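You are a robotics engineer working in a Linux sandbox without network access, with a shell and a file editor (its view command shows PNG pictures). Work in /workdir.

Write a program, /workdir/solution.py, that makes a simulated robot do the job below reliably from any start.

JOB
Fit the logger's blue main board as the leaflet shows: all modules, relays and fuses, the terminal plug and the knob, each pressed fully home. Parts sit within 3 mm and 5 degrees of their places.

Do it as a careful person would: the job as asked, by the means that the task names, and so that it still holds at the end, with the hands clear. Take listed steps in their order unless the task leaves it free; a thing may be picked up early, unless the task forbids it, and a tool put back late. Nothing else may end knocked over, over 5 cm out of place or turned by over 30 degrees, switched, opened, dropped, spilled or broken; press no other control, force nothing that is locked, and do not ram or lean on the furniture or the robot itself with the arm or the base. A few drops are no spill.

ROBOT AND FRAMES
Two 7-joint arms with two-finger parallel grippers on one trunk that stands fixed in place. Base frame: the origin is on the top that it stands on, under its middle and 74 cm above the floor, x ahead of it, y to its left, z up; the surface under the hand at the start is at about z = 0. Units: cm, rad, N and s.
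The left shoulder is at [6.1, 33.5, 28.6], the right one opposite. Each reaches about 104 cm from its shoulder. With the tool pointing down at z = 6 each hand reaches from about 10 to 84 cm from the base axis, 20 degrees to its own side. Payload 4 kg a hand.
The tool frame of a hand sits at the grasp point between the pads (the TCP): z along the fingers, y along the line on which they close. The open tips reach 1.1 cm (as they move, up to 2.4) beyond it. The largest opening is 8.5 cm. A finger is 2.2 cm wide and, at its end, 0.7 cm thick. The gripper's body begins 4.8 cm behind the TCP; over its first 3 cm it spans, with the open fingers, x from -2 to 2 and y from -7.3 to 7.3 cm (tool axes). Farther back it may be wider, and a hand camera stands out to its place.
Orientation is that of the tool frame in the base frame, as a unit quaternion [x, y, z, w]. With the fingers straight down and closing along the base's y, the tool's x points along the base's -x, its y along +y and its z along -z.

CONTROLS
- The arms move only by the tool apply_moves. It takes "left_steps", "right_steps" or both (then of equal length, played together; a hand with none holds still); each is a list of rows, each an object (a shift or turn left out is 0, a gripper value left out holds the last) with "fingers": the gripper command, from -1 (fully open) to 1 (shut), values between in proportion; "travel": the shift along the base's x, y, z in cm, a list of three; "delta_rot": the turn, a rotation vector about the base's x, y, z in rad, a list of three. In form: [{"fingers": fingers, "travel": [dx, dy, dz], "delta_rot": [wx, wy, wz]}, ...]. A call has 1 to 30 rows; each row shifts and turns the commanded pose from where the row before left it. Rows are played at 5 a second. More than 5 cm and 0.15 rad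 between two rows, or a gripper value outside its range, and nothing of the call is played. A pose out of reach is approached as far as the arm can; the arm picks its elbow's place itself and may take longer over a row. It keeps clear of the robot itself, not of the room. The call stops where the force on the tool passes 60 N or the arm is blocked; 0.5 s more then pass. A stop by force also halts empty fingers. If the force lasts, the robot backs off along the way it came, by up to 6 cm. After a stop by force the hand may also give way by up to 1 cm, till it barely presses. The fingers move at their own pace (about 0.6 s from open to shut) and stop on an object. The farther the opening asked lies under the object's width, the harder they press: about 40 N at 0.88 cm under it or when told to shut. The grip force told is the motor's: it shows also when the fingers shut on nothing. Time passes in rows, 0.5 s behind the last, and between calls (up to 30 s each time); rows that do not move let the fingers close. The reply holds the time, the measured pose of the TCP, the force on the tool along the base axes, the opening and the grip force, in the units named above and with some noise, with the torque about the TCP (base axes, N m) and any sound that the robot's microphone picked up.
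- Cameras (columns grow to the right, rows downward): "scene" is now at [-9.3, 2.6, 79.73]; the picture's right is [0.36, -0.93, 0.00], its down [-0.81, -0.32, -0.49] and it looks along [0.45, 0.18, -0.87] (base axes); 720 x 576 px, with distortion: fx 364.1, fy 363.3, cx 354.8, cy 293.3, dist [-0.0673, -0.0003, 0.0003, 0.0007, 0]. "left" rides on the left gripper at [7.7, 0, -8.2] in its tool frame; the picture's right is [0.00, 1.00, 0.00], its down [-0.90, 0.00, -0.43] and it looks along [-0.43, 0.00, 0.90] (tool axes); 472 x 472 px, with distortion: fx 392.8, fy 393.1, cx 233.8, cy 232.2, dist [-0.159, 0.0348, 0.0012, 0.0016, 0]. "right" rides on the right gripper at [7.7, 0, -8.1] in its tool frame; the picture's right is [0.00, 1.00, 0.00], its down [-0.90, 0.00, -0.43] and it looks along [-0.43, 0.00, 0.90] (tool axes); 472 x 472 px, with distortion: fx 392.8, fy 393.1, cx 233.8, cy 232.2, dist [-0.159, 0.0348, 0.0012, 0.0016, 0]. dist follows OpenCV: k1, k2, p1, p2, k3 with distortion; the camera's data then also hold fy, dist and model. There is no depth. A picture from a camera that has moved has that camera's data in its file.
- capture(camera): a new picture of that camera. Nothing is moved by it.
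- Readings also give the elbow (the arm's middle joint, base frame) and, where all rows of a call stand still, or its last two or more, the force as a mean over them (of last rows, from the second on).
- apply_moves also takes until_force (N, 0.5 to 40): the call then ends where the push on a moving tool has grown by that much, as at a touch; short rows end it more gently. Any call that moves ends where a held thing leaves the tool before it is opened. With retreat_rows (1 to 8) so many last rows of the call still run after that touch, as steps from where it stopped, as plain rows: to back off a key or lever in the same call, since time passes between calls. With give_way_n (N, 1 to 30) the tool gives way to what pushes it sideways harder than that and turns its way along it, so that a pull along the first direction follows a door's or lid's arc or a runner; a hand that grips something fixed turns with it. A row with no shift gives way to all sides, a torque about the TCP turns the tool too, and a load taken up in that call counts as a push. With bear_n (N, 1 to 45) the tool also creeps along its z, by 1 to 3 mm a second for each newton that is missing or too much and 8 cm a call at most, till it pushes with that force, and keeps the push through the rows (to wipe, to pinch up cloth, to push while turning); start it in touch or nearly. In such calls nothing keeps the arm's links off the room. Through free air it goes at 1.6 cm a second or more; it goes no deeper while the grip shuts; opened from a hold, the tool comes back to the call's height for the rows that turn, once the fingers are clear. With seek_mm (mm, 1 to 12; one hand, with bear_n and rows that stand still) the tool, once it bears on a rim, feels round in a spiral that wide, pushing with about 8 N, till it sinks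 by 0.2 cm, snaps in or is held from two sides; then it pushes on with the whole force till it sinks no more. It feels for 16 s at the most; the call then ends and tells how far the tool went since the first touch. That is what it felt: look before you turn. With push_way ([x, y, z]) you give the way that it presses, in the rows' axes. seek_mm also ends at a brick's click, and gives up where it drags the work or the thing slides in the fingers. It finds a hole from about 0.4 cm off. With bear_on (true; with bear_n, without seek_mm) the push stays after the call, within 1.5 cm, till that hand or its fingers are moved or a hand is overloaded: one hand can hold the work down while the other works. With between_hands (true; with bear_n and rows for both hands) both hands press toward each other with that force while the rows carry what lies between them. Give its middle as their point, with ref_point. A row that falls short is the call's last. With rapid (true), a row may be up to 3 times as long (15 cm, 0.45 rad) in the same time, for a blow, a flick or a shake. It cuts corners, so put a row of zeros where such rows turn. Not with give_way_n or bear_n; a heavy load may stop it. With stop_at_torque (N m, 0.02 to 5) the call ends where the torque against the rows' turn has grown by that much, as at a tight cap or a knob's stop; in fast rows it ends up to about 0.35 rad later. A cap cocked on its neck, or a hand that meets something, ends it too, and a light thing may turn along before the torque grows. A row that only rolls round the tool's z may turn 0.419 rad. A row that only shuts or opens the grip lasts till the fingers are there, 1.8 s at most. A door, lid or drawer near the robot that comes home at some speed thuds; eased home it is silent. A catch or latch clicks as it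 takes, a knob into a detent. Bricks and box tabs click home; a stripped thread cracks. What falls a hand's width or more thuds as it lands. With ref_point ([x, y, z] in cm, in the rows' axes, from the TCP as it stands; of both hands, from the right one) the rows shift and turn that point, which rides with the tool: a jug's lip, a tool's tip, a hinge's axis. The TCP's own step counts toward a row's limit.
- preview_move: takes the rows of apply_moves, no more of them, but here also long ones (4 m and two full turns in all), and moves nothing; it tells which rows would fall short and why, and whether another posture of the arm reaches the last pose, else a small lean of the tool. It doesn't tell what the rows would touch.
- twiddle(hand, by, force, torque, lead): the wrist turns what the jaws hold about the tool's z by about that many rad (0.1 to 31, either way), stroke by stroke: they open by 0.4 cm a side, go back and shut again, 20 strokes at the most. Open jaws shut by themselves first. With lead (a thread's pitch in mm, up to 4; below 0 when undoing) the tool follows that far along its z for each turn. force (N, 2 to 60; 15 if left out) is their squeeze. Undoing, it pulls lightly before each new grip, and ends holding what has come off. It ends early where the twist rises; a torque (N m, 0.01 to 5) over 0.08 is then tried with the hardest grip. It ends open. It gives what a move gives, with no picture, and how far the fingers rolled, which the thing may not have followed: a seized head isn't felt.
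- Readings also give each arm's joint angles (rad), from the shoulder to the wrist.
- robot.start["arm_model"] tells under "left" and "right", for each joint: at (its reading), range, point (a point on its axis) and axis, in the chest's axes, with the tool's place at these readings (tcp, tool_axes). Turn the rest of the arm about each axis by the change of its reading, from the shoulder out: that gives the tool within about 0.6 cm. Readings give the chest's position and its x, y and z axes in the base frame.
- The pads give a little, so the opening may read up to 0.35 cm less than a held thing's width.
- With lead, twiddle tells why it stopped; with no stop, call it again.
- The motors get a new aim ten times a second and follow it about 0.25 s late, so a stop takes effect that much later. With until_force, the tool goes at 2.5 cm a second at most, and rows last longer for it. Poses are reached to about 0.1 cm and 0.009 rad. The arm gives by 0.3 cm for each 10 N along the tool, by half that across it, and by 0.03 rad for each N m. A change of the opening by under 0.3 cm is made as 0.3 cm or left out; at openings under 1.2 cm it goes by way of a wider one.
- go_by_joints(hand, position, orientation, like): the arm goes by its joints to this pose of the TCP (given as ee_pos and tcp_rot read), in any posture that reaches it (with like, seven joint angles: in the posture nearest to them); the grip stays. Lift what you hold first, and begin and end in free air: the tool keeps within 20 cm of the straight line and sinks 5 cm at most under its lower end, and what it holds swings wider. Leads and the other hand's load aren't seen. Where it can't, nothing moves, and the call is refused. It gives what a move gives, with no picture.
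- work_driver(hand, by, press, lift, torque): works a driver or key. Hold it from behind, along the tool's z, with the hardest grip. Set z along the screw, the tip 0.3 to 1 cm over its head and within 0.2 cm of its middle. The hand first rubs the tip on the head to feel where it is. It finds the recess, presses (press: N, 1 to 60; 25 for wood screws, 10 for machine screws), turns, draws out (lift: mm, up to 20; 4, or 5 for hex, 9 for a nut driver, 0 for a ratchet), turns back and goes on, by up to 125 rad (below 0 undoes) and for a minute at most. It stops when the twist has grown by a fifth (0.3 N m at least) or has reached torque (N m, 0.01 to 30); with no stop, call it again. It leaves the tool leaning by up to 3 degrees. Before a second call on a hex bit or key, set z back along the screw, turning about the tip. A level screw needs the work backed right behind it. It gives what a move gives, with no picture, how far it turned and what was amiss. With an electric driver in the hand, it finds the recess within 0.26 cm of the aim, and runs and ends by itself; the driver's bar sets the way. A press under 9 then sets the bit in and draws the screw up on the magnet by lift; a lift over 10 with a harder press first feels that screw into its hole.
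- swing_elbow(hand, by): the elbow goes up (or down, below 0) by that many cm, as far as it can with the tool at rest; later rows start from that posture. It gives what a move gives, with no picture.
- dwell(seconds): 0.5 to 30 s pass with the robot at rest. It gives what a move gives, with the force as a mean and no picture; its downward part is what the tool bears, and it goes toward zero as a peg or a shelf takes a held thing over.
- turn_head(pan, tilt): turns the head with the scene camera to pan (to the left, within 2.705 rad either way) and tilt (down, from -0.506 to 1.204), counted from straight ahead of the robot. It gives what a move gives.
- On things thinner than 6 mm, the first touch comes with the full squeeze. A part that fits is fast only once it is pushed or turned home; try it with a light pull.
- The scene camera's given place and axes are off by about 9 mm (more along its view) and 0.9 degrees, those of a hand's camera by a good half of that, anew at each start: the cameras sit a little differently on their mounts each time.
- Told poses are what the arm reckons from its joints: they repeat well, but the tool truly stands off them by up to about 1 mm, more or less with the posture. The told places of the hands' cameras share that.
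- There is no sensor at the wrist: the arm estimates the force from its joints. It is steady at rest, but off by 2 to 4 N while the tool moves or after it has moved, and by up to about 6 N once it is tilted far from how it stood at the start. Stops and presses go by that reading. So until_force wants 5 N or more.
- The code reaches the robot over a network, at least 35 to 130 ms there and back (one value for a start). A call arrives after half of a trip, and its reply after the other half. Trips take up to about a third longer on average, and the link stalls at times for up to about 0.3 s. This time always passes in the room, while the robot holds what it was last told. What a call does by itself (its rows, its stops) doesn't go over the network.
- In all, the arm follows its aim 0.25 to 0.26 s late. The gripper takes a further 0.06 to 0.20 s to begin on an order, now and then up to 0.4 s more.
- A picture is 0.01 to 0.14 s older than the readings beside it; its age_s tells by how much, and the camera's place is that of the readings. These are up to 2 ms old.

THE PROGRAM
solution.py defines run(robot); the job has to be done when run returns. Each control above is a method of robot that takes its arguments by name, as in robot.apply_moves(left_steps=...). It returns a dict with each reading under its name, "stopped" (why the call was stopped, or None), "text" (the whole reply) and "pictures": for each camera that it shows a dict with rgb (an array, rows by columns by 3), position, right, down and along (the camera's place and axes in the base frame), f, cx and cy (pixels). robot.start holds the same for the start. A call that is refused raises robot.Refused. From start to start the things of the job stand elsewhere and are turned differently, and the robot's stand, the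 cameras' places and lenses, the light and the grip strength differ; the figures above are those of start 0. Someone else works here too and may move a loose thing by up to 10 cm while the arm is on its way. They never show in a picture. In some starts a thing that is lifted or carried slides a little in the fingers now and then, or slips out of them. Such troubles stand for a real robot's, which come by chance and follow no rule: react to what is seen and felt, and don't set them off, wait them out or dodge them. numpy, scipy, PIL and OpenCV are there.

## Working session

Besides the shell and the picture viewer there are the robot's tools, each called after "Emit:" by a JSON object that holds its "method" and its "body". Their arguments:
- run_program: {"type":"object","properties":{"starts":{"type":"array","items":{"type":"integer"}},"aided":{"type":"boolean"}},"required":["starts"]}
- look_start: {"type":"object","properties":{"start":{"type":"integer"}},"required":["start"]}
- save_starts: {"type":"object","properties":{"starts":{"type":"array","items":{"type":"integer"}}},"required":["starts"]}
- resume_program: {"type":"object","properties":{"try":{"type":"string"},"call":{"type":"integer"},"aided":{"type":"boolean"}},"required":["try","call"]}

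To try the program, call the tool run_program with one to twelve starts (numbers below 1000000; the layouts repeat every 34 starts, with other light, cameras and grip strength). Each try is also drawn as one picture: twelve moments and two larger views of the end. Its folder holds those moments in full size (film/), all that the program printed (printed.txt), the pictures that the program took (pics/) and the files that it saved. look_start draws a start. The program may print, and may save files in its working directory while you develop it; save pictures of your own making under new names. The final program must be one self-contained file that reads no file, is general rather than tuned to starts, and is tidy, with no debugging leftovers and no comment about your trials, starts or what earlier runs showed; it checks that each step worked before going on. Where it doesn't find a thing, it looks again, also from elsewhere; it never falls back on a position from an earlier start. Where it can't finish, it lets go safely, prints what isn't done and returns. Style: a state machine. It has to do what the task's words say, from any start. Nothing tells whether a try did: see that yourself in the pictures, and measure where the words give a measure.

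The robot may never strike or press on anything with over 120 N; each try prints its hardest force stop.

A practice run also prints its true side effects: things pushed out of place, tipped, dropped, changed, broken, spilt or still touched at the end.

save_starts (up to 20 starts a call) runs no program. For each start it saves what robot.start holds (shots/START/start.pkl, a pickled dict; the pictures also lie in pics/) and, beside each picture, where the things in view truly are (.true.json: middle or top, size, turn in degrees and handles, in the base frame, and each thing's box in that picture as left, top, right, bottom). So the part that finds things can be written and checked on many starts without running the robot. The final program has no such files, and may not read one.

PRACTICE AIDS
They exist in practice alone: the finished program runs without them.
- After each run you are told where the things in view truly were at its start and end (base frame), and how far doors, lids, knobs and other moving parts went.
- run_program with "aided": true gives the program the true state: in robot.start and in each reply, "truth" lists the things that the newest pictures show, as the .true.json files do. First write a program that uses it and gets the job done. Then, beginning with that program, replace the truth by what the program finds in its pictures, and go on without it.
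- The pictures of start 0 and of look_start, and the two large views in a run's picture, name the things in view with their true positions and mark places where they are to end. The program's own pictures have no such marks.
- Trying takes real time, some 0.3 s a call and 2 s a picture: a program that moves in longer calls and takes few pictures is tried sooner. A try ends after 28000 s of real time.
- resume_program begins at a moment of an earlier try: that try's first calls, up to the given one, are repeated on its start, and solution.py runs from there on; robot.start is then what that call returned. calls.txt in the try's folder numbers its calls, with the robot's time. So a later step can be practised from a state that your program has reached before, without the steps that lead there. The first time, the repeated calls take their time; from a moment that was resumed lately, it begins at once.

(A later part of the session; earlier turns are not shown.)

```bash
cd /workdir; ls; ls src dev runs; wc -l src/*
```

```text
dev
pics
runs
shots
solution.py
src
start0
viz
dev:
__pycache__
allt.pkl
ba.pkl
ba.py
base.py
board.pkl
board2.pkl
colours.py
dims.py
exp1.py
fitboard.py
fitparts.py
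gather.py
kin0.py
lib.py
map.py
meas.py
mont.py
ov.py
ov.txt
parts.pkl
shapes.py
showlog.py
t_search.py
zero.py

runs:
002_start1
004_start1
005_start1
006_start1
007_start7
008_start7
009_start4
010_start4
011_start4

src:
00_head.py
10_geometry.py
15_model.py
20_things.py
30_vision.py
35_search.py
40_arm.py
   19 src/00_head.py
  145 src/10_geometry.py
   68 src/15_model.py
  139 src/20_things.py
  178 src/30_vision.py
  226 src/35_search.py
  303 src/40_arm.py
 1078 total
```

```bash
cd /workdir; cat src/00_head.py src/10_geometry.py src/15_model.py src/20_things.py
```

```text
"""Fits the logger's main board in the order of its leaflet.

The head camera finds the table, the leaflet, the board and the loose parts. The hand
cameras are calibrated on the board and then measure each part on the table, in the
fingers and in its socket, by fitting box models to the edges in the picture. A planner
with its own kinematics picks arm, grip and route, and sets a part down in between where
it has to be turned upright or passed to the other arm. A state machine (Job) drives it.

Lengths are in cm, angles in rad; poses are 4 x 4 matrices in the base frame.
"""
import itertools
from dataclasses import dataclass, field
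from functools import lru_cache

import cv2
import numpy as np
from scipy.ndimage import distance_transform_edt
from scipy.spatial import ConvexHull
from scipy.spatial.transform import Rotation
# ---------------------------------------------------------------------------- geometry

EX, EY, EZ = np.eye(3)
CORNERS = np.array(list(itertools.product((-1.0, 1.0), repeat=3)))


def unit(v):
    return v / np.maximum(np.linalg.norm(v, axis=-1, keepdims=True), 1e-9)


def turn(vector):
    return Rotation.from_rotvec(vector).as_matrix()


def turn_vector(matrix):
    return Rotation.from_matrix(matrix).as_rotvec()


def pose(rotation=None, place=(0, 0, 0)):
    out = np.eye(4)
    out[:3, :3] = np.eye(3) if rotation is None else rotation
    out[:3, 3] = place
    return out


def flat_pose(x, y, yaw, z=0.0):
    return pose(turn(EZ * yaw), (x, y, z))


def inverse(t):
    return pose(t[:3, :3].T, -t[:3, :3].T @ t[:3, 3])


def carry(t, points):
    return np.asarray(points, float) @ t[:3, :3].T + t[:3, 3]


def raised(t, height):
    return pose(place=EZ * height) @ t


def nudge(step, about=(0, 0, 0)):
    """The motion that turns by step[3:] about a point and shifts by step[:3]."""
    rotation = turn(step[3:])
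    return pose(rotation, step[:3] + about - rotation @ about)


def difference(a, b, about=(0, 0, 0)):
    """The step that nudge() needs to bring pose b onto pose a."""
    motion = a @ inverse(b)
    return np.r_[carry(motion, about) - about, turn_vector(motion[:3, :3])]


def lifting(direction):
    """The least rotation that makes a direction point up."""
    axis = np.cross(direction, EZ)
    return turn((unit(axis) if np.linalg.norm(axis) > 1e-6 else EX) * np.arccos(np.clip(direction[2], -1, 1)))


def heading(v):
    return np.arctan2(v[1], v[0])


def level(angle):
    return np.array([np.cos(angle), np.sin(angle), 0.0])


class Boxes:
    """A set of oriented boxes: middles, axes (as columns) and half sizes."""

    def __init__(self, middle=(), axes=(), half=()):
        self.middle = np.reshape(middle, (-1, 3)).astype(float)
        self.axes = np.reshape(axes, (-1, 3, 3)).astype(float)
        self.half = np.reshape(half, (-1, 3)).astype(float)

    @staticmethod
    def of(spans):
        """Boxes along the axes, each given as (x0, x1, y0, y1, z0, z1)."""
        spans = np.reshape(spans, (-1, 3, 2))
        return Boxes(spans.mean(2), [np.eye(3)] * len(spans), np.ptp(spans, axis=2) / 2)

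    @staticmethod
    def join(sets):
        sets = [Boxes(), *sets]
        return Boxes(*(np.concatenate([getattr(s, name) for s in sets])
                       for name in ("middle", "axes", "half")))

    def __len__(self):
        return len(self.middle)

    def __getitem__(self, which):
        return Boxes(self.middle[which], self.axes[which], self.half[which])

    def moved(self, t):
        return Boxes(carry(t, self.middle), t[:3, :3] @ self.axes, self.half)

    def grown(self, margin):
        return Boxes(self.middle, self.axes, self.half + margin)

    def corners(self):
        return self.middle[:, None] + (CORNERS * self.half[:, None]) @ self.axes.transpose(0, 2, 1)

    def bottom(self):
        return (self.middle[:, 2] - (np.abs(self.axes[:, 2]) * self.half).sum(1)).min()

    def near(self, point, reach):
        return self[self.distance(point)[0] < reach]

    def _along_axes(self, vectors):
        vectors = np.reshape(vectors, (-1, 3))
        return (vectors @ self.axes.transpose(1, 0, 2).reshape(3, -1)).reshape(len(vectors), len(self), 3)

    def local(self, points):
        """Each point in the frame of each box."""
        return self._along_axes(points) - np.einsum("bi,bij->bj", self.middle, self.axes)

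    def distance(self, points):
        """Signed distance of each point from each box."""
        x, y, z = np.moveaxis(np.abs(self.local(points)) - self.half, 2, 0)
        outside = np.sqrt(np.maximum(x, 0) ** 2 + np.maximum(y, 0) ** 2 + np.maximum(z, 0) ** 2)
        return outside + np.minimum(np.maximum(np.maximum(x, y), z), 0)

    def entry(self, origin, rays):
        """Where each ray enters each box, in lengths of the ray (inf for a miss)."""
        start, rate = self.local(origin), 1 / (self._along_axes(rays) + 1e-12)
        centre, reach = -start * rate, self.half * np.abs(rate)
        first, last = np.moveaxis(centre - reach, 2, 0), np.moveaxis(centre + reach, 2, 0)
        near = np.maximum(np.maximum(first[0], first[1]), first[2])
        far = np.minimum(np.minimum(last[0], last[1]), last[2])
        return np.where((near <= far) & (near > 0), near, np.inf)

    def separation(self, other):
        """Pair by pair, the widest gap along any separating axis (below 0: they overlap)."""
        r = self.axes.transpose(0, 2, 1) @ other.axes
        t = np.einsum("ni,nij->nj", other.middle - self.middle, self.axes)
        a, b, size = self.half, other.half, np.abs(r)
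        own = np.abs(t) - a - np.einsum("nij,nj->ni", size, b)
        theirs = np.abs(np.einsum("ni,nij->nj", t, r)) - b - np.einsum("nij,ni->nj", size, a)
        i, j = [1, 2, 0], [2, 0, 1]
        across = (np.abs(t[:, j, None] * r[:, i] - t[:, i, None] * r[:, j])
                  - a[:, i, None] * size[:, j] - a[:, j, None] * size[:, i]
                  - b[:, None, i] * size[:, :, j] - b[:, None, j] * size[:, :, i])
        length = np.sqrt(np.maximum(1 - r * r, 1e-12))
        across = np.where(length > 0.05, across / length, -np.inf)
        return np.hstack([own, theirs, across.reshape(-1, 9)]).max(1)
# ---------------------------------------------------------------------------- box models

# Colours as they show in a picture that is balanced on the table's mat.
COLOURS = {
    "mat": (100, 140, 100), "black": (42, 43, 43), "hole": (6, 7, 7), "steel": (132, 134, 129),
    "white": (195, 193, 178), "board": (18, 42, 86), "laminate": (26, 68, 36), "pine": (25, 52, 33),
    "screen": (62, 87, 163), "red": (178, 52, 44), "wine": (95, 24, 18), "violet": (62, 32, 78),
    "orange": (205, 104, 30), "green": (55, 130, 66), "blue": (45, 95, 180), "navy": (20, 34, 58),
    "grey": (111, 114, 108), "solder": (100, 105, 98), "mirror": (130, 188, 134),
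}
PAINTS = list(COLOURS)
DULL_PAINTS = ("black", "hole", "mirror", "solder", "navy")
PALETTE = np.array(list(COLOURS.values()), np.float32)


def block(paint, x, y, length, depth, low, high):
    return paint, Boxes([(x, y, (low + high) / 2)], [np.eye(3)], [(length / 2, depth / 2, (high - low) / 2)])


def drum(paint, x, y, diameter, low, high, count=4):
    """An upright cylinder, as the union of slats turned about its axis."""
    half_angle = np.pi / 2 / count
    radius = diameter / 2 / np.sqrt(np.sinc(1 / count))
    half = (radius * np.cos(half_angle), radius * np.sin(half_angle), (high - low) / 2)
    return paint, Boxes([(x, y, (low + high) / 2)] * count,
                        [turn(EZ * 2 * half_angle * k) for k in range(count)], [half] * count)


class Model:
    """A rigid thing made of painted boxes, with points along its edges."""

    def __init__(self, pieces, spacing=0.12):
        self.boxes = Boxes.join(boxes for _, boxes in pieces)
        self.paints = np.concatenate([[PAINTS.index(paint)] * len(boxes) for paint, boxes in pieces])
        corners = self.boxes.corners().reshape(-1, 3)
        self.low, self.high = corners.min(0), corners.max(0)
        self.middle, self.radius = (self.low + self.high) / 2, np.linalg.norm(self.high - self.low) / 2
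        self.hull = Boxes([self.middle], [np.eye(3)], [(self.high - self.low) / 2])
        points, ways = [], []
        for middle, axes, half in zip(self.boxes.middle, self.boxes.axes, self.boxes.half):
            for axis in np.nonzero(half > 0.09)[0]:
                count = max(1, int(2 * half[axis] / spacing) - 1)
                for corner in CORNERS[CORNERS[:, axis] > 0]:
                    local = np.tile(corner, (count, 1))
                    local[:, axis] = np.linspace(-1, 1, count + 2)[1:-1]
                    points.append(middle + (local * half) @ axes.T)
                    ways += [axes[:, axis]] * count
        points = np.vstack(points)
        exposed = self.boxes.distance(points).min(1) > -0.004
        self.points, self.ways = points[exposed], np.array(ways)[exposed]

    def placed(self, rotation, middle):
        return pose(rotation, middle - rotation @ self.middle)

    def laid(self, rotation, x, y, height=0.0):
        """The pose with its middle over a point and its lowest corner at a height."""
        place = self.placed(rotation, np.array([x, y, 0.0]))
        return raised(place, height - self.boxes.moved(place).bottom())

    def resting_sides(self):
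        """The directions that can point up when the thing lies still on a table."""
        weight = np.average(self.boxes.middle, axis=0, weights=self.boxes.half.prod(1))
        planes = ConvexHull(self.boxes.corners().reshape(-1, 3)).equations
        normals, depths = planes[:, :3], -planes[:, 3] - planes[:, :3] @ weight
        slant = normals @ normals.T
        others = slant < np.cos(0.02)
        steady = ~(others & (depths[:, None] * (slant + 0.07 * np.sqrt(np.abs(1 - slant ** 2))) > depths)).any(1)
        return -normals[steady][np.argsort(depths[steady])]
# ---------------------------------------------------------------------------- the things of the job
# A part's frame has the board's axes when it is fitted, with the origin under its tongues.

TONGUE, DECK, SOCKET_TOP = 0.8, 1.8, 2.7
CARD_TOP = TONGUE + 0.16
HALF_TURN = flat_pose(0, 0, np.pi)

# Keyed pairs of tongues: half their spacing, the length of the one at +y, the length of the other.
KEYS = {"display": (1.35, 4.1, 2.4), "controller": (1.2, 4.8, 3.3), "driver": (1.45, 2.6, 1.6),
        "shunt": (1.05, 2.0, 1.1), "relay": (0.64, 2.0, 1.2)}
PLUG_TONGUES = ((-0.56, 0.97), (0.76, 0.57))

# The leaflet's steps in their order: the kind of part and its place on the board.
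STEPS = (("display", -6.2, 3.8), ("controller", -6.6, -1.4), ("driver", 1.4, 3.8), ("shunt", 0.8, -1.4),
         ("relay", 7.2, 4.2), ("relay", 7.2, -0.2), ("red fuse", -8.6, -5.4), ("blue fuse", -4.6, -5.4),
         ("plug", 0.8, -5.3), ("knob", 7.6, -4.4))


def decal(paint, x, y, length, depth, height):
    return block(paint, x, y, length, depth, height - 0.01, height + 0.003)


def socket(paint, x, y, length, depth, low, high, rim):
    return [block(paint, x, y, length, depth, low, high),
            decal("hole", x, y, length - 2 * rim, depth - 2 * rim, high)]


def tongues(name):
    spacing, *lengths = KEYS[name]
    return [block("black", 0, y, length, 0.44, 0, TONGUE) for y, length in zip((spacing, -spacing), lengths)]


def module(name, paint, length, depth, *fittings):
    spacing, *lengths = KEYS[name]
    pins = [decal("solder", 0, y, row - 0.1, 0.15, CARD_TOP) for y, row in zip((spacing, -spacing), lengths)]
    return Model([*tongues(name), block(paint, 0, 0, length, depth, TONGUE, CARD_TOP), *pins, *fittings])


def fuse(paint):
    return Model([*(block("steel", x, 0, 0.52, 0.07, 0, 0.65) for x in (-0.46, 0.46)),
                  block(paint, 0, 0, 1.85, 0.41, 0.65, 1.7), block(paint, 0, 0, 1.92, 0.47, 1.7, 1.9)], 0.08)


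def main_board():
    pieces = [block("steel", 0, 0, 24.4, 15.4, 0, 0.6), block("board", 0, 0, 22.0, 13.4, DECK - 0.16, DECK)]
    pieces += [drum("steel", x, y, 0.52, DECK, DECK + 0.12, 3) for x in (-10.52, 10.52) for y in (-6.22, 6.22)]
    for name, x, y in STEPS:
        if name in KEYS:
            spacing, *lengths = KEYS[name]
            for side, length in zip((spacing, -spacing), lengths):
                pieces += socket("black", x, y + side, length + 0.48, 0.93, DECK, SOCKET_TOP, 0.18)
        elif name == "plug":
            for side, length in PLUG_TONGUES:
                pieces += socket("green", x + side, y, length + 0.44, 1.22, DECK, SOCKET_TOP, 0.14)
        elif name == "knob":
            pieces += [block("steel", x, y, 1.3, 1.3, DECK, 2.48), drum("steel", x, y, 0.6, 2.48, 4.3, 3)]
        else:
            pieces += socket("white", x, y, 2.06, 0.75, DECK, SOCKET_TOP, 0.28)
    return Model(pieces, 0.25)


def clasp(axis, x, y, length, depth, low, high, dislike=0.0, yaw=0.0):
    """A block of a part whose two faces across an axis the pads can hold."""
    half = np.array([length, depth, high - low]) / 2
    order = [(axis + 1) % 3, (axis + 2) % 3, axis]
    return Clasp(pose(turn(EZ * yaw)[:, order], (x, y, (low + high) / 2)), half[order], dislike)


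@dataclass
class Clasp:
    """Its frame has z across the two faces; half holds its half sizes in that frame."""
    frame: np.ndarray
    half: np.ndarray
    dislike: float


class Kind:
    """A kind of thing: model, clasps, turns about its z that change nothing, and its height when home."""

    def __init__(self, model, clasps=(), symmetry=1, home=2.0, lead=0.75):
        self.model, self.clasps, self.home, self.lead = model, clasps, home, lead
        self.twins = [flat_pose(0, 0, 2 * np.pi * k / symmetry) for k in range(symmetry)]
        self.sides = []
        for up in model.resting_sides():
            if all(up @ twin[:3, :3] @ other < 0.97 for other in self.sides for twin in self.twins):
                self.sides.append(up)
        self.telling = [paint for paint in np.unique(model.paints) if PAINTS[paint] not in DULL_PAINTS]


def module_kind(name, paint, length, depth, fittings, grip_block, dislikes):
    spacing, _, short = KEYS[name]
    clasps = [clasp(axis, *grip_block, dislike) for axis, dislike in enumerate(dislikes)]
    clasps.append(clasp(1, 0, 0, short, 2 * spacing + 0.44, 0, TONGUE, 1.0))
    return Kind(module(name, paint, length, depth, *fittings), clasps)


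def fuse_kind(paint):
    return Kind(fuse(paint), [clasp(axis, 0, 0, 1.9, 0.44, 0.65, 1.9) for axis in (0, 1)], 2, 2.1, 0.62)


BOARD = main_board()
KINDS = {
    "display": module_kind(
        "display", "laminate", 8.0, 3.6,
        [block("black", 0, 0, 7.08, 2.36, CARD_TOP, 1.86), decal("screen", 0, 0, 6.42, 1.53, 1.86)],
        (0, 0, 7.08, 2.36, CARD_TOP, 1.86), (1.0, 0.0)),
    "controller": module_kind(
        "controller", "pine", 6.2, 3.0,
        [block("steel", -0.6, 0, 3.0, 1.7, CARD_TOP, 1.75), block("steel", 2.68, 0, 0.84, 0.9, CARD_TOP, 1.28),
         drum("red", -2.63, 0.29, 0.38, CARD_TOP, 1.17, 2)],
        (-0.6, 0, 3.0, 1.7, CARD_TOP, 1.75), (1.0, 0.0)),
    "driver": module_kind(
        "driver", "wine", 3.6, 3.6,
        [block("black", -0.39, 0, 2.2, 2.0, CARD_TOP, 1.25),
         *(block("black", -1.415 + 0.41 * k, 0, 0.15, 2.0, 1.25, 2.68) for k in range(6)),
         *(drum("navy", 1.25, y, 0.77, CARD_TOP, 2.02, 3) for y in (-0.49, 0.49)),
         *(drum("steel", 1.25, y, 0.57, 2.01, 2.04, 3) for y in (-0.49, 0.49))],
        (-0.39, 0, 2.2, 2.0, CARD_TOP, 2.68), (1.0, 0.0)),
    "shunt": module_kind(
        "shunt", "violet", 3.0, 2.8, [block("white", -0.2, 0, 2.2, 1.2, CARD_TOP, 1.95)],
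        (-0.2, 0, 2.2, 1.2, CARD_TOP, 1.95), (0.0, 0.8)),
    "relay": Kind(
        Model([*tongues("relay"), block("black", 0, 0, 2.78, 2.16, TONGUE, 1.2),
               block("orange", 0, 0, 2.78, 2.16, 1.2, 3.87), decal("white", 0, 0.67, 1.7, 0.36, 3.87)]),
        [*(clasp(axis, 0, 0, 2.78, 2.16, TONGUE, 3.87) for axis in (0, 1)), clasp(2, 0, 0, 1.2, 1.7, 0, 3.87, 2.0)]),
    "red fuse": fuse_kind("red"),
    "blue fuse": fuse_kind("blue"),
    "plug": Kind(
        Model([*(block("green", x, 0, length, 0.79, 0, TONGUE) for x, length in PLUG_TONGUES),
               block("green", 0, 0, 2.39, 1.47, TONGUE, 2.27)], 0.1),
        [*(clasp(axis, 0, 0, 2.39, 1.47, TONGUE, 2.27) for axis in (0, 1)), clasp(2, 0, 0, 2.0, 0.79, 0, 2.27, 2.0)]),
    "knob": Kind(
        Model([drum("mirror", 0, 0, 2.0, 0, 1.65, 6), drum("steel", 0, 0, 1.93, 1.65, 1.68, 6),
               drum("hole", 0, 0, 0.65, -0.003, 0.01, 2)], 0.1),
        [clasp(1, 0, 0, 0.6, 2.02, 0, 1.68, 0.0, yaw) for yaw in np.arange(6) * np.pi / 6], 12, 3.2, 1.1),
    "stand": Kind(
        Model([block("grey", 0, 0, 4.4, 7.58, 0, 0.3),
               *(piece for y in (-2, 2) for piece in socket("grey", 0, y, 2.15, 0.85, 0.3, 1.2, 0.3))], 0.2), (), 2),
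}
```

```bash
cd /workdir; cat src/30_vision.py src/35_search.py
```

```text
# ---------------------------------------------------------------------------- pictures and edge fitting

class Picture:
    """A picture with its camera; blind holds boxes (base frame) that hide what lies behind them."""

    def __init__(self, data, mount=np.eye(4), gain=None, blind=Boxes()):
        axes = Rotation.from_matrix(np.array([data["right"], data["down"], data["along"]]).T).as_matrix()
        self.told = pose(axes, data["position"])
        self.pose = self.told @ mount
        self.focal = np.array([data["f"], data.get("fy", data["f"])])
        self.centre = np.array([data["cx"], data["cy"]])
        self.lens = np.array(data.get("dist", np.zeros(5)), float)
        self.blind = blind
        rgb = np.asarray(data["rgb"], np.float32)
        self.size = np.array(rgb.shape[1::-1])
        self.gain = self.balance(rgb, gain)
        self.rgb = rgb * self.gain
        self.smooth = cv2.GaussianBlur(self.rgb, (0, 0), 0.6)

    @staticmethod
    def balance(rgb, before):
        """Gains that give the mat its standard colour."""
        small = cv2.resize(rgb, None, fx=0.25, fy=0.25, interpolation=cv2.INTER_AREA).reshape(-1, 3) + 1
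        green_red, green_blue = small[:, 1] / small[:, 0], small[:, 1] / small[:, 2]
        mat = (green_red > 1.15) & (green_red < 2.0) & (green_blue > 1.1) & (green_blue < 2.0) & (small[:, 1] > 35)
        if before is not None and mat.mean() < 0.12:
            return before
        return PALETTE[0] / np.median(small[mat] if mat.any() else small, axis=0)

    @property
    def eye(self):
        return self.pose[:3, 3]

    def project(self, points):
        local = (points - self.eye) @ self.pose[:3, :3]
        x, y = np.moveaxis(local[..., :2] / np.maximum(local[..., 2:], 0.5), -1, 0).clip(-1.5, 1.5)
        k1, k2, p1, p2, k3 = self.lens
        r = x * x + y * y
        radial = 1 + r * (k1 + r * (k2 + r * k3))
        bent = np.stack([x * radial + 2 * p1 * x * y + p2 * (r + 2 * x * x),
                         y * radial + 2 * p2 * x * y + p1 * (r + 2 * y * y)], -1)
        return np.where(local[..., 2:] > 0.5, bent * self.focal + self.centre, -1e3)

    def rays(self, pixels):
        bent = ((np.reshape(pixels, (-1, 1, 2)) - self.centre) / self.focal).astype(np.float64)
        if not len(bent):
            return np.empty((0, 3))
        flat = cv2.undistortPointsIter(bent, np.eye(3), self.lens, None, None, (cv2.TERM_CRITERIA_COUNT, 12, 0))
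        return np.c_[flat[:, 0], np.ones(len(flat))] @ self.pose[:3, :3].T

    def on_plane(self, pixels, height=0.0):
        rays = self.rays(pixels)
        return self.eye + rays * ((height - self.eye[2]) / np.minimum(rays[:, 2:], -1e-3))

    def inside(self, pixels, border=0):
        return ((pixels >= border) & (pixels <= self.size - 1 - border)).all(-1)

    def scale(self, point):
        """Pixels per cm at a point."""
        return self.focal[0] / np.linalg.norm(point - self.eye)

    def shows(self, points, border=4):
        points = np.reshape(points, (-1, 3))
        hidden = self.blind.entry(self.eye, points - self.eye).min(1, initial=np.inf) < 1
        return self.inside(self.project(points), border) & ~hidden

    def sample(self, pixels, image=None):
        """Values at a two-dimensional array of pixel places."""
        return cv2.remap(self.smooth if image is None else image, pixels.astype(np.float32), None,
                         cv2.INTER_CUBIC, borderMode=cv2.BORDER_REPLICATE)


def first_hits(boxes, eye, rays):
    """The box that each ray meets first (-1 for none) and the normal of the face there."""
    entry = boxes.entry(eye, rays)
    index = entry.argmin(1)
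    depth = entry[np.arange(len(rays)), index]
    hit = np.isfinite(depth)
    spot = eye + rays * np.where(hit, depth, 0)[:, None] - boxes.middle[index]
    local = np.einsum("ni,nij->nj", spot, boxes.axes[index])
    face = (np.abs(local) - boxes.half[index]).argmax(1)
    rows = np.arange(len(rays))
    normal = boxes.axes[index, :, face] * np.sign(local[rows, face])[:, None]
    return np.where(hit, index, -1), normal


def shaded(model, index, normal, backdrop):
    """The colours of a model's faces under light from above; index -1 stands for the backdrop."""
    paints = np.r_[model.paints, PAINTS.index(backdrop or "mat")]
    return PALETTE[paints[index]] * np.where(index < 0, 1, 0.5 + 0.5 * normal[:, 2].clip(-0.3, 1))[:, None]


@dataclass
class Edges:
    """Edge points of a model, and how far across each the picture shows its edge."""
    points: np.ndarray
    slope: np.ndarray
    offset: np.ndarray
    weight: np.ndarray
    index: np.ndarray


def measure_edges(picture, model, place, reach, backdrop="mat"):
    """Looks for the model's visible edges within reach (pixels) of where its place puts them."""
    points = carry(place, model.points)
    boxes = model.boxes.moved(place)
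    index = np.nonzero(picture.shows(points, reach + 3))[0]
    index = index[boxes.grown(-0.003).entry(picture.eye, points[index] - picture.eye).min(1) > 1]
    points = points[index]
    pixels = picture.project(points)
    jacobian = (picture.project(points[:, None] + 0.01 * np.eye(3)) - pixels[:, None]) / 0.01
    along = np.einsum("ni,nij->nj", model.ways[index] @ place[:3, :3].T, jacobian)
    keep = np.linalg.norm(along, axis=1) > 0.3 * picture.scale(carry(place, model.middle))
    along = unit(along)
    across = along[:, ::-1] * (1, -1)

    (box_a, normal_a), (box_b, normal_b) = (first_hits(boxes, picture.eye, picture.rays(pixels + side * across))
                                            for side in (-1.0, 1.0))
    expected = shaded(model, box_b, normal_b, backdrop) - shaded(model, box_a, normal_a, backdrop)
    outline = (box_a < 0) != (box_b < 0)
    contrast = np.linalg.norm(expected, axis=1) > 30
    keep &= contrast | outline | ((box_a >= 0) & ((normal_a * normal_b).sum(1) < 0.6))
    if not keep.any():
        return Edges(np.empty((0, 3)), np.empty((0, 3)), *np.empty((3, 0)))
    known = (contrast & ~(outline & (backdrop is None)))[keep]
    pixels, along, across, expected = pixels[keep], along[keep], across[keep], unit(expected[keep])

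    steps = np.arange(-reach - 1, reach + 1.01, 0.5)
    line = pixels[:, None] + steps[:, None] * across[:, None]
    profile = sum(picture.sample(line + shift * along[:, None]) for shift in (-1.0, 0.0, 1.0)) / 3
    change = profile[:, 2:] - profile[:, :-2]
    size = np.linalg.norm(change, axis=2)
    agreement = np.einsum("nsc,nc->ns", change, expected) / np.maximum(size, 1e-3)
    liking = np.where(known[:, None], np.clip(0.45 + agreement, 0.05, 1), 0.8)
    merit = np.minimum(size, 12 + 0.15 * size) * liking * np.exp(-(steps[1:-1] / reach) ** 2)
    peaks = (size[:, 1:-1] >= size[:, :-2]) & (size[:, 1:-1] > size[:, 2:])
    best = np.where(peaks, merit[:, 1:-1], 0).argmax(1) + 1
    rows = np.arange(len(best))
    before, top, after = (size[rows, best + k] for k in (-1, 0, 1))
    offset = steps[best + 1] + 0.25 * (after - before) / np.maximum(2 * top - before - after, 1e-3)
    weight = peaks[rows, best - 1] * np.clip((top - 2.5) / 8, 0, 1) * liking[rows, best]
    weight *= np.where(contrast[keep] | outline[keep], 1, 0.4)
    slope = np.einsum("nij,nj->ni", jacobian[keep], across)
    return Edges(points[keep], slope, np.where(weight > 0, offset, 0), weight, index[keep])


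@dataclass
class Fit:
    """A fitted pose; support is the share of the looked-for edge points that lie on an edge."""
    place: np.ndarray
    information: np.ndarray
    support: float
    count: int


def looseness(frame, shifts, turns):
    """The information matrix of a pose known to within these shifts and turns along a frame's axes."""
    axes = np.kron(np.eye(2), frame[:3, :3])
    return axes @ np.diag(np.r_[shifts, turns] ** -2.0) @ axes.T


def fit_pose(pictures, model, place, prior, reaches=(5, 3, 2, 2), backdrop="mat", anchor=None):
    """Moves a model onto its edges in the pictures; prior ties it to the anchor (else to where it began)."""
    anchor = place if anchor is None else anchor
    for reach in reaches:
        middle = carry(place, model.middle)
        found = [measure_edges(picture, model, place, reach, backdrop) for picture in pictures]
        points, slope, offset, weight = (np.concatenate([getattr(edges, name) for edges in found])
                                         for name in ("points", "slope", "offset", "weight"))
        rows = np.c_[slope, np.cross(points - middle, slope)]
        strayed, step = difference(place, anchor, middle), np.zeros(6)
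        for width in reach * np.array([1.0, 0.6, 0.35, 0.25, 0.25]):
            trust = weight / (1 + ((offset - rows @ step) / width) ** 2) ** 2
            information = rows.T @ (rows * trust[:, None])
            step = np.linalg.solve(information + prior, rows.T @ (offset * trust) - prior @ strayed)
        place = nudge(step, middle) @ place
    on_edge = (np.abs(offset - rows @ step) < 0.8) & (weight > 0.1)
    return Fit(place, information, on_edge.sum() / max(len(on_edge), 1), int(on_edge.sum()))
# ---------------------------------------------------------------------------- finding things by colour and shape

CODE_LOW, CODE_STEP, CODE_SHAPE = np.array([-1.7, -1.9, 2.0]), np.array([0.045, 0.045, 0.125]), (84, 80, 32)
TELLING = 3.0
BOX_RIM = np.array([p for p in itertools.product((-1, -0.5, 0, 0.5, 1), repeat=3) if np.sum(np.abs(p) == 1) >= 2])


def colour_codes(rgb):
    """Cells of a table over two hues and the brightness."""
    red, green, blue = np.moveaxis(np.maximum(rgb, 0) + 8, -1, 0)
    place = np.log(np.stack([red / green, blue / green, (red + green + blue) / 3], -1))
    cells = np.rint((place - CODE_LOW) / CODE_STEP).astype(int)
    return np.ravel_multi_index(tuple(np.moveaxis(cells, -1, 0)), CODE_SHAPE, mode="clip")


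@lru_cache(None)
def misfit_table(paint):
    """How badly each colour suits a paint that may lie in shade, catch light from the mat or shine."""
    if PAINTS[paint] == "mat":
        looks = [(0.5, 1.5, [0], [0], 0.0), (0.25, 2.0, [0, 6], [0, 0.5], 0.7), (0.04, 0.25, [0], [0, 0.5, 1], 2.0)]
    else:
        brightest = 2.3 if PAINTS[paint] == "steel" else 1.35
        looks = [(0.3, brightest, [0, 5, 10], [0, 0.5], 0.0), (0.1, 2.3, [0, 10, 20, 35], [0, 0.5, 1], 1.5)]
    table = np.full(CODE_SHAPE, 6.0, np.float32)
    for darkest, brightest, hazes, tints, rarity in looks:
        free = np.ones(CODE_SHAPE, bool)
        shades = np.geomspace(darkest, brightest, 60)[:, None] * PALETTE[paint]
        for haze, tint in itertools.product(hazes, tints):
            free.flat[colour_codes(shades * (1 - tint * np.array([0.16, 0, 0.18])) + haze)] = False
        table = np.minimum(table, 0.5 * distance_transform_edt(free, 0.5) ** 2 + rarity)
    return table.astype(np.float32).ravel()


def paint_boxes(image, picture, boxes, values):
    """Draws boxes in their order."""
    rims = boxes.middle[:, None] + (BOX_RIM * boxes.half[:, None]) @ boxes.axes.transpose(0, 2, 1)
    for pixels, value in zip(picture.project(rims), np.broadcast_to(values, len(boxes))):
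        pixels = pixels[pixels[:, 0] > -999]
        if len(pixels) > 2:
            cv2.fillConvexPoly(image, cv2.convexHull(np.rint(pixels * 8).astype(np.int32)), int(value), shift=3)


def paint_balls(image, picture, balls, value):
    for ball in balls:
        way = ball[:3] - picture.eye
        if np.linalg.norm(way) > 1.05 * ball[3] and unit(way) @ picture.pose[:3, 2] > 0.2:
            ring = np.array([level(angle) for angle in np.arange(12) * np.pi / 6]) @ lifting(unit(way))
            pixels = picture.project(ball[:3] + ring * ball[3] * 1.1)
            cv2.fillConvexPoly(image, cv2.convexHull(np.rint(pixels[pixels[:, 0] > -999]).astype(np.int32)), value)


def widened(mask, pixels):
    return cv2.dilate(mask.astype(np.uint8), np.ones((2 * int(pixels) + 1,) * 2, np.uint8)) > 0


class Evidence:
    """Pixel by pixel, how much better a paint explains a picture than the mat and the known things do."""

    def __init__(self, picture, seen, known=(), tolerance=3):
        self.picture, self.seen, self.codes, self.maps = picture, seen, colour_codes(picture.smooth), {}
        labels = np.zeros(seen.shape, np.uint8)
        if known:
            boxes = Boxes.join(model.boxes.moved(place) for model, place in known)
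            paints = np.concatenate([model.paints for model, _ in known])
            order = np.argsort(boxes.corners()[:, :, 2].max(1), kind="stable")
            paint_boxes(labels, picture, boxes[order], paints[order])
        self.backdrop = np.full(seen.shape, 6.0, np.float32)
        for paint in np.unique(labels):
            there = widened(labels == paint, tolerance)
            self.backdrop[there] = np.minimum(self.backdrop, misfit_table(paint)[self.codes])[there]

    def of(self, paint):
        if paint not in self.maps:
            self.maps[paint] = np.clip(self.backdrop - misfit_table(paint)[self.codes], -TELLING, TELLING) * self.seen
        return self.maps[paint]

    def of_any(self, paints):
        return np.max([self.of(paint) for paint in paints], axis=0).clip(0)

    def seeds(self, kind, height, count):
        """Where the colours of a kind gather: points at a height."""
        picture = self.picture
        blur = 0.3 * kind.model.radius * picture.scale(picture.on_plane(picture.centre, height)[0])
        heat = cv2.GaussianBlur(self.of_any(kind.telling), (0, 0), max(blur, 1.0))
        for _ in range(count):
            _, top, _, pixel = cv2.minMaxLoc(heat)
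            if top < 0.5:
                return
            cv2.circle(heat, pixel, int(3.5 * blur) + 2, 0, -1)
            yield picture.on_plane(np.array(pixel, float), height)[0]

    def judge(self, kind, place):
        """The evidence that a thing at this place explains (cm2), and how well it fills its outline and no more."""
        model, picture = kind.model, self.picture
        middle = carry(place, model.middle)
        scale = picture.scale(middle)
        reach = 1.3 * (model.radius + 0.7) * scale
        step = max(1, int(reach / 45))
        steps = np.arange(-reach, reach, step)
        pixels = np.rint(picture.project(middle) + np.stack(np.meshgrid(steps, steps), -1)).astype(int)
        entry = model.boxes.moved(place).entry(picture.eye, picture.rays(pixels))
        inside = np.isfinite(entry.min(1)).reshape(pixels.shape[:2])
        paints = model.paints[entry.argmin(1)].reshape(inside.shape)
        at = tuple(np.moveaxis(np.clip(pixels, 0, picture.size - 1)[..., ::-1], -1, 0))
        seen = picture.inside(pixels) & self.seen[at]
        if not (inside & seen).any():
            return Verdict(0.0, -1.0, 0.0)
        gain = sum(self.of(paint)[at][inside & seen & (paints == paint)].sum() for paint in np.unique(model.paints))
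        ring = widened(inside, 0.6 * scale / step + 2) & ~widened(inside, 0.15 * scale / step + 1)
        spill = np.where(seen, self.of_any(kind.telling)[at], 1.0)[ring].mean()
        return Verdict(gain * (step / scale) ** 2, (gain / (inside & seen).sum() - 2 * spill) / TELLING,
                       seen[inside].mean())


@dataclass
class Verdict:
    gain: float
    quality: float
    in_view: float


class Patch:
    """The evidence round a point on a coarse grid, against which a model is tried in many rotations."""

    def __init__(self, evidence, model, point, cells, slack):
        self.picture, self.model, self.point = evidence.picture, model, point
        self.step = max(1.0, model.radius * self.picture.scale(point) / cells)
        self.centre, self.paints = self.picture.project(point), np.unique(model.paints)
        self.rays = self.picture.rays(self.grid(int(1.25 * cells)))
        self.shifts = self.grid(slack).reshape(-1, 2)
        area, side = self.grid(int(1.25 * cells) + slack).astype(np.float32), 2 * int(1.25 * cells) + 1
        maps = np.stack([cv2.remap(cv2.blur(evidence.of(paint), (int(self.step / 2) * 2 + 1,) * 2), area, None,
                                   cv2.INTER_LINEAR) for paint in self.paints], -1)
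        self.windows = np.lib.stride_tricks.sliding_window_view(maps, (side, side), (0, 1)).reshape(len(self.shifts), -1)

    def grid(self, count):
        steps = np.arange(-count, count + 1) * self.step
        return self.centre + np.stack(np.meshgrid(steps, steps), -1)

    def match(self, rotations):
        """For each rotation the best score and the ray on which the model's middle then lies."""
        stencils = []
        for rotation in rotations:
            entry = self.model.boxes.moved(self.model.placed(rotation, self.point)).entry(self.picture.eye, self.rays)
            paints = np.where(np.isfinite(entry.min(1)), self.model.paints[entry.argmin(1)], -1)
            stencils.append((paints == self.paints[:, None]).ravel())
        scores = np.array(stencils, np.float32) @ self.windows.T * (self.step / self.picture.scale(self.point)) ** 2
        return scores.max(1), unit(self.picture.rays(self.shifts[scores.argmax(1)]))


def crossing(eyes, rays):
    """The point nearest to several lines of sight."""
    across = np.eye(3) - rays[:, :, None] * rays[:, None]
    return np.linalg.solve(across.sum(0), np.einsum("nij,nj->i", across, eyes))


def guesses(views, model, ups, point, count):
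    """Likely poses near a point: lying on the table if there is one view, anywhere if there are more."""
    eyes = np.array([view.picture.eye for view in views])

    def best(patches, rotations):
        scores, rays = zip(*(patch.match(rotations) for patch in patches))
        scores, rays = np.sum(scores, 0), np.array(rays)
        for index in np.argsort(-scores):
            if len(views) > 1:
                yield model.placed(rotations[index], crossing(eyes, rays[:, index]))
            else:
                height, ray = carry(model.laid(rotations[index], 0, 0), model.middle)[2], rays[0, index]
                yield model.laid(rotations[index], *(eyes[0] + ray * (height - eyes[0, 2]) / ray[2])[:2])

    rotations = [turn(EZ * yaw) @ lifting(up) for up in ups for yaw in np.arange(20) * np.pi / 10]
    chosen = []
    for place in best([Patch(view, model, point, 11, 9) for view in views], rotations):
        if all(np.trace(place[:3, :3] @ other[:3, :3].T) < 2.7 for other in chosen):
            chosen.append(place)
        if len(chosen) == count:
            break
    axes = np.eye(3) if len(views) > 1 else [EZ]
    for place in chosen:
        for angle in (0.13, 0.08, 0.04) if len(views) > 1 else (0.11, 0.04):
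            patches = [Patch(view, model, carry(place, model.middle), 18, 4) for view in views]
            place = next(best(patches, [turn(np.dot(signs, axes) * angle) @ place[:3, :3]
                                        for signs in itertools.product((0, -1, 1), repeat=len(axes))]))
        yield place


ON_TABLE = looseness(np.eye(4), (0.5, 0.5, 0.01), (0.001, 0.001, 0.2))
ANYWHERE = looseness(np.eye(4), (0.4, 0.4, 0.4), (0.2, 0.2, 0.2))
ALL_SIDES = np.array([level(2.4 * k) * np.sqrt(1 - z * z) + z * EZ for k, z in enumerate(np.linspace(-0.98, 0.98, 50))])


@dataclass
class Sighting:
    kind: Kind
    place: np.ndarray
    gain: float
    quality: float
    support: float

    @property
    def merit(self):
        return self.gain * (0.5 + self.support)

    @property
    def sound(self):
        return self.quality > 0.25 and self.support > 0.4


def examine(views, kind, place, prior, reach=0.25):
    """Fits a kind of thing near a place and judges the outcome."""
    pictures = [view.picture for view in views]
    widest = max(3.0, reach * pictures[0].scale(place[:3, 3]))
    fit = fit_pose(pictures, kind.model, place, prior, (widest, 0.6 * widest + 0.8, 2.5, 2))
    verdicts = [view.judge(kind, fit.place) for view in views]
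    whole = min(verdict.in_view for verdict in verdicts) > 0.75
    return Sighting(kind, fit.place, sum(verdict.gain for verdict in verdicts),
                    np.mean([verdict.quality for verdict in verdicts]) if whole else -1.0, fit.support)


def search(views, kind, point):
    """The best sighting of a kind near a point, on the table (one view) or in any pose (more views)."""
    if len(views) > 1:
        found = guesses(views, kind.model, [*kind.sides, *ALL_SIDES], point, 6)
        return max((examine(views, kind, place, ANYWHERE) for place in found), key=lambda seen: seen.merit)
    found = guesses(views, kind.model, kind.sides, point, 4)
    return max((examine(views, kind, place, ON_TABLE) for place in found), key=lambda seen: seen.merit)
```

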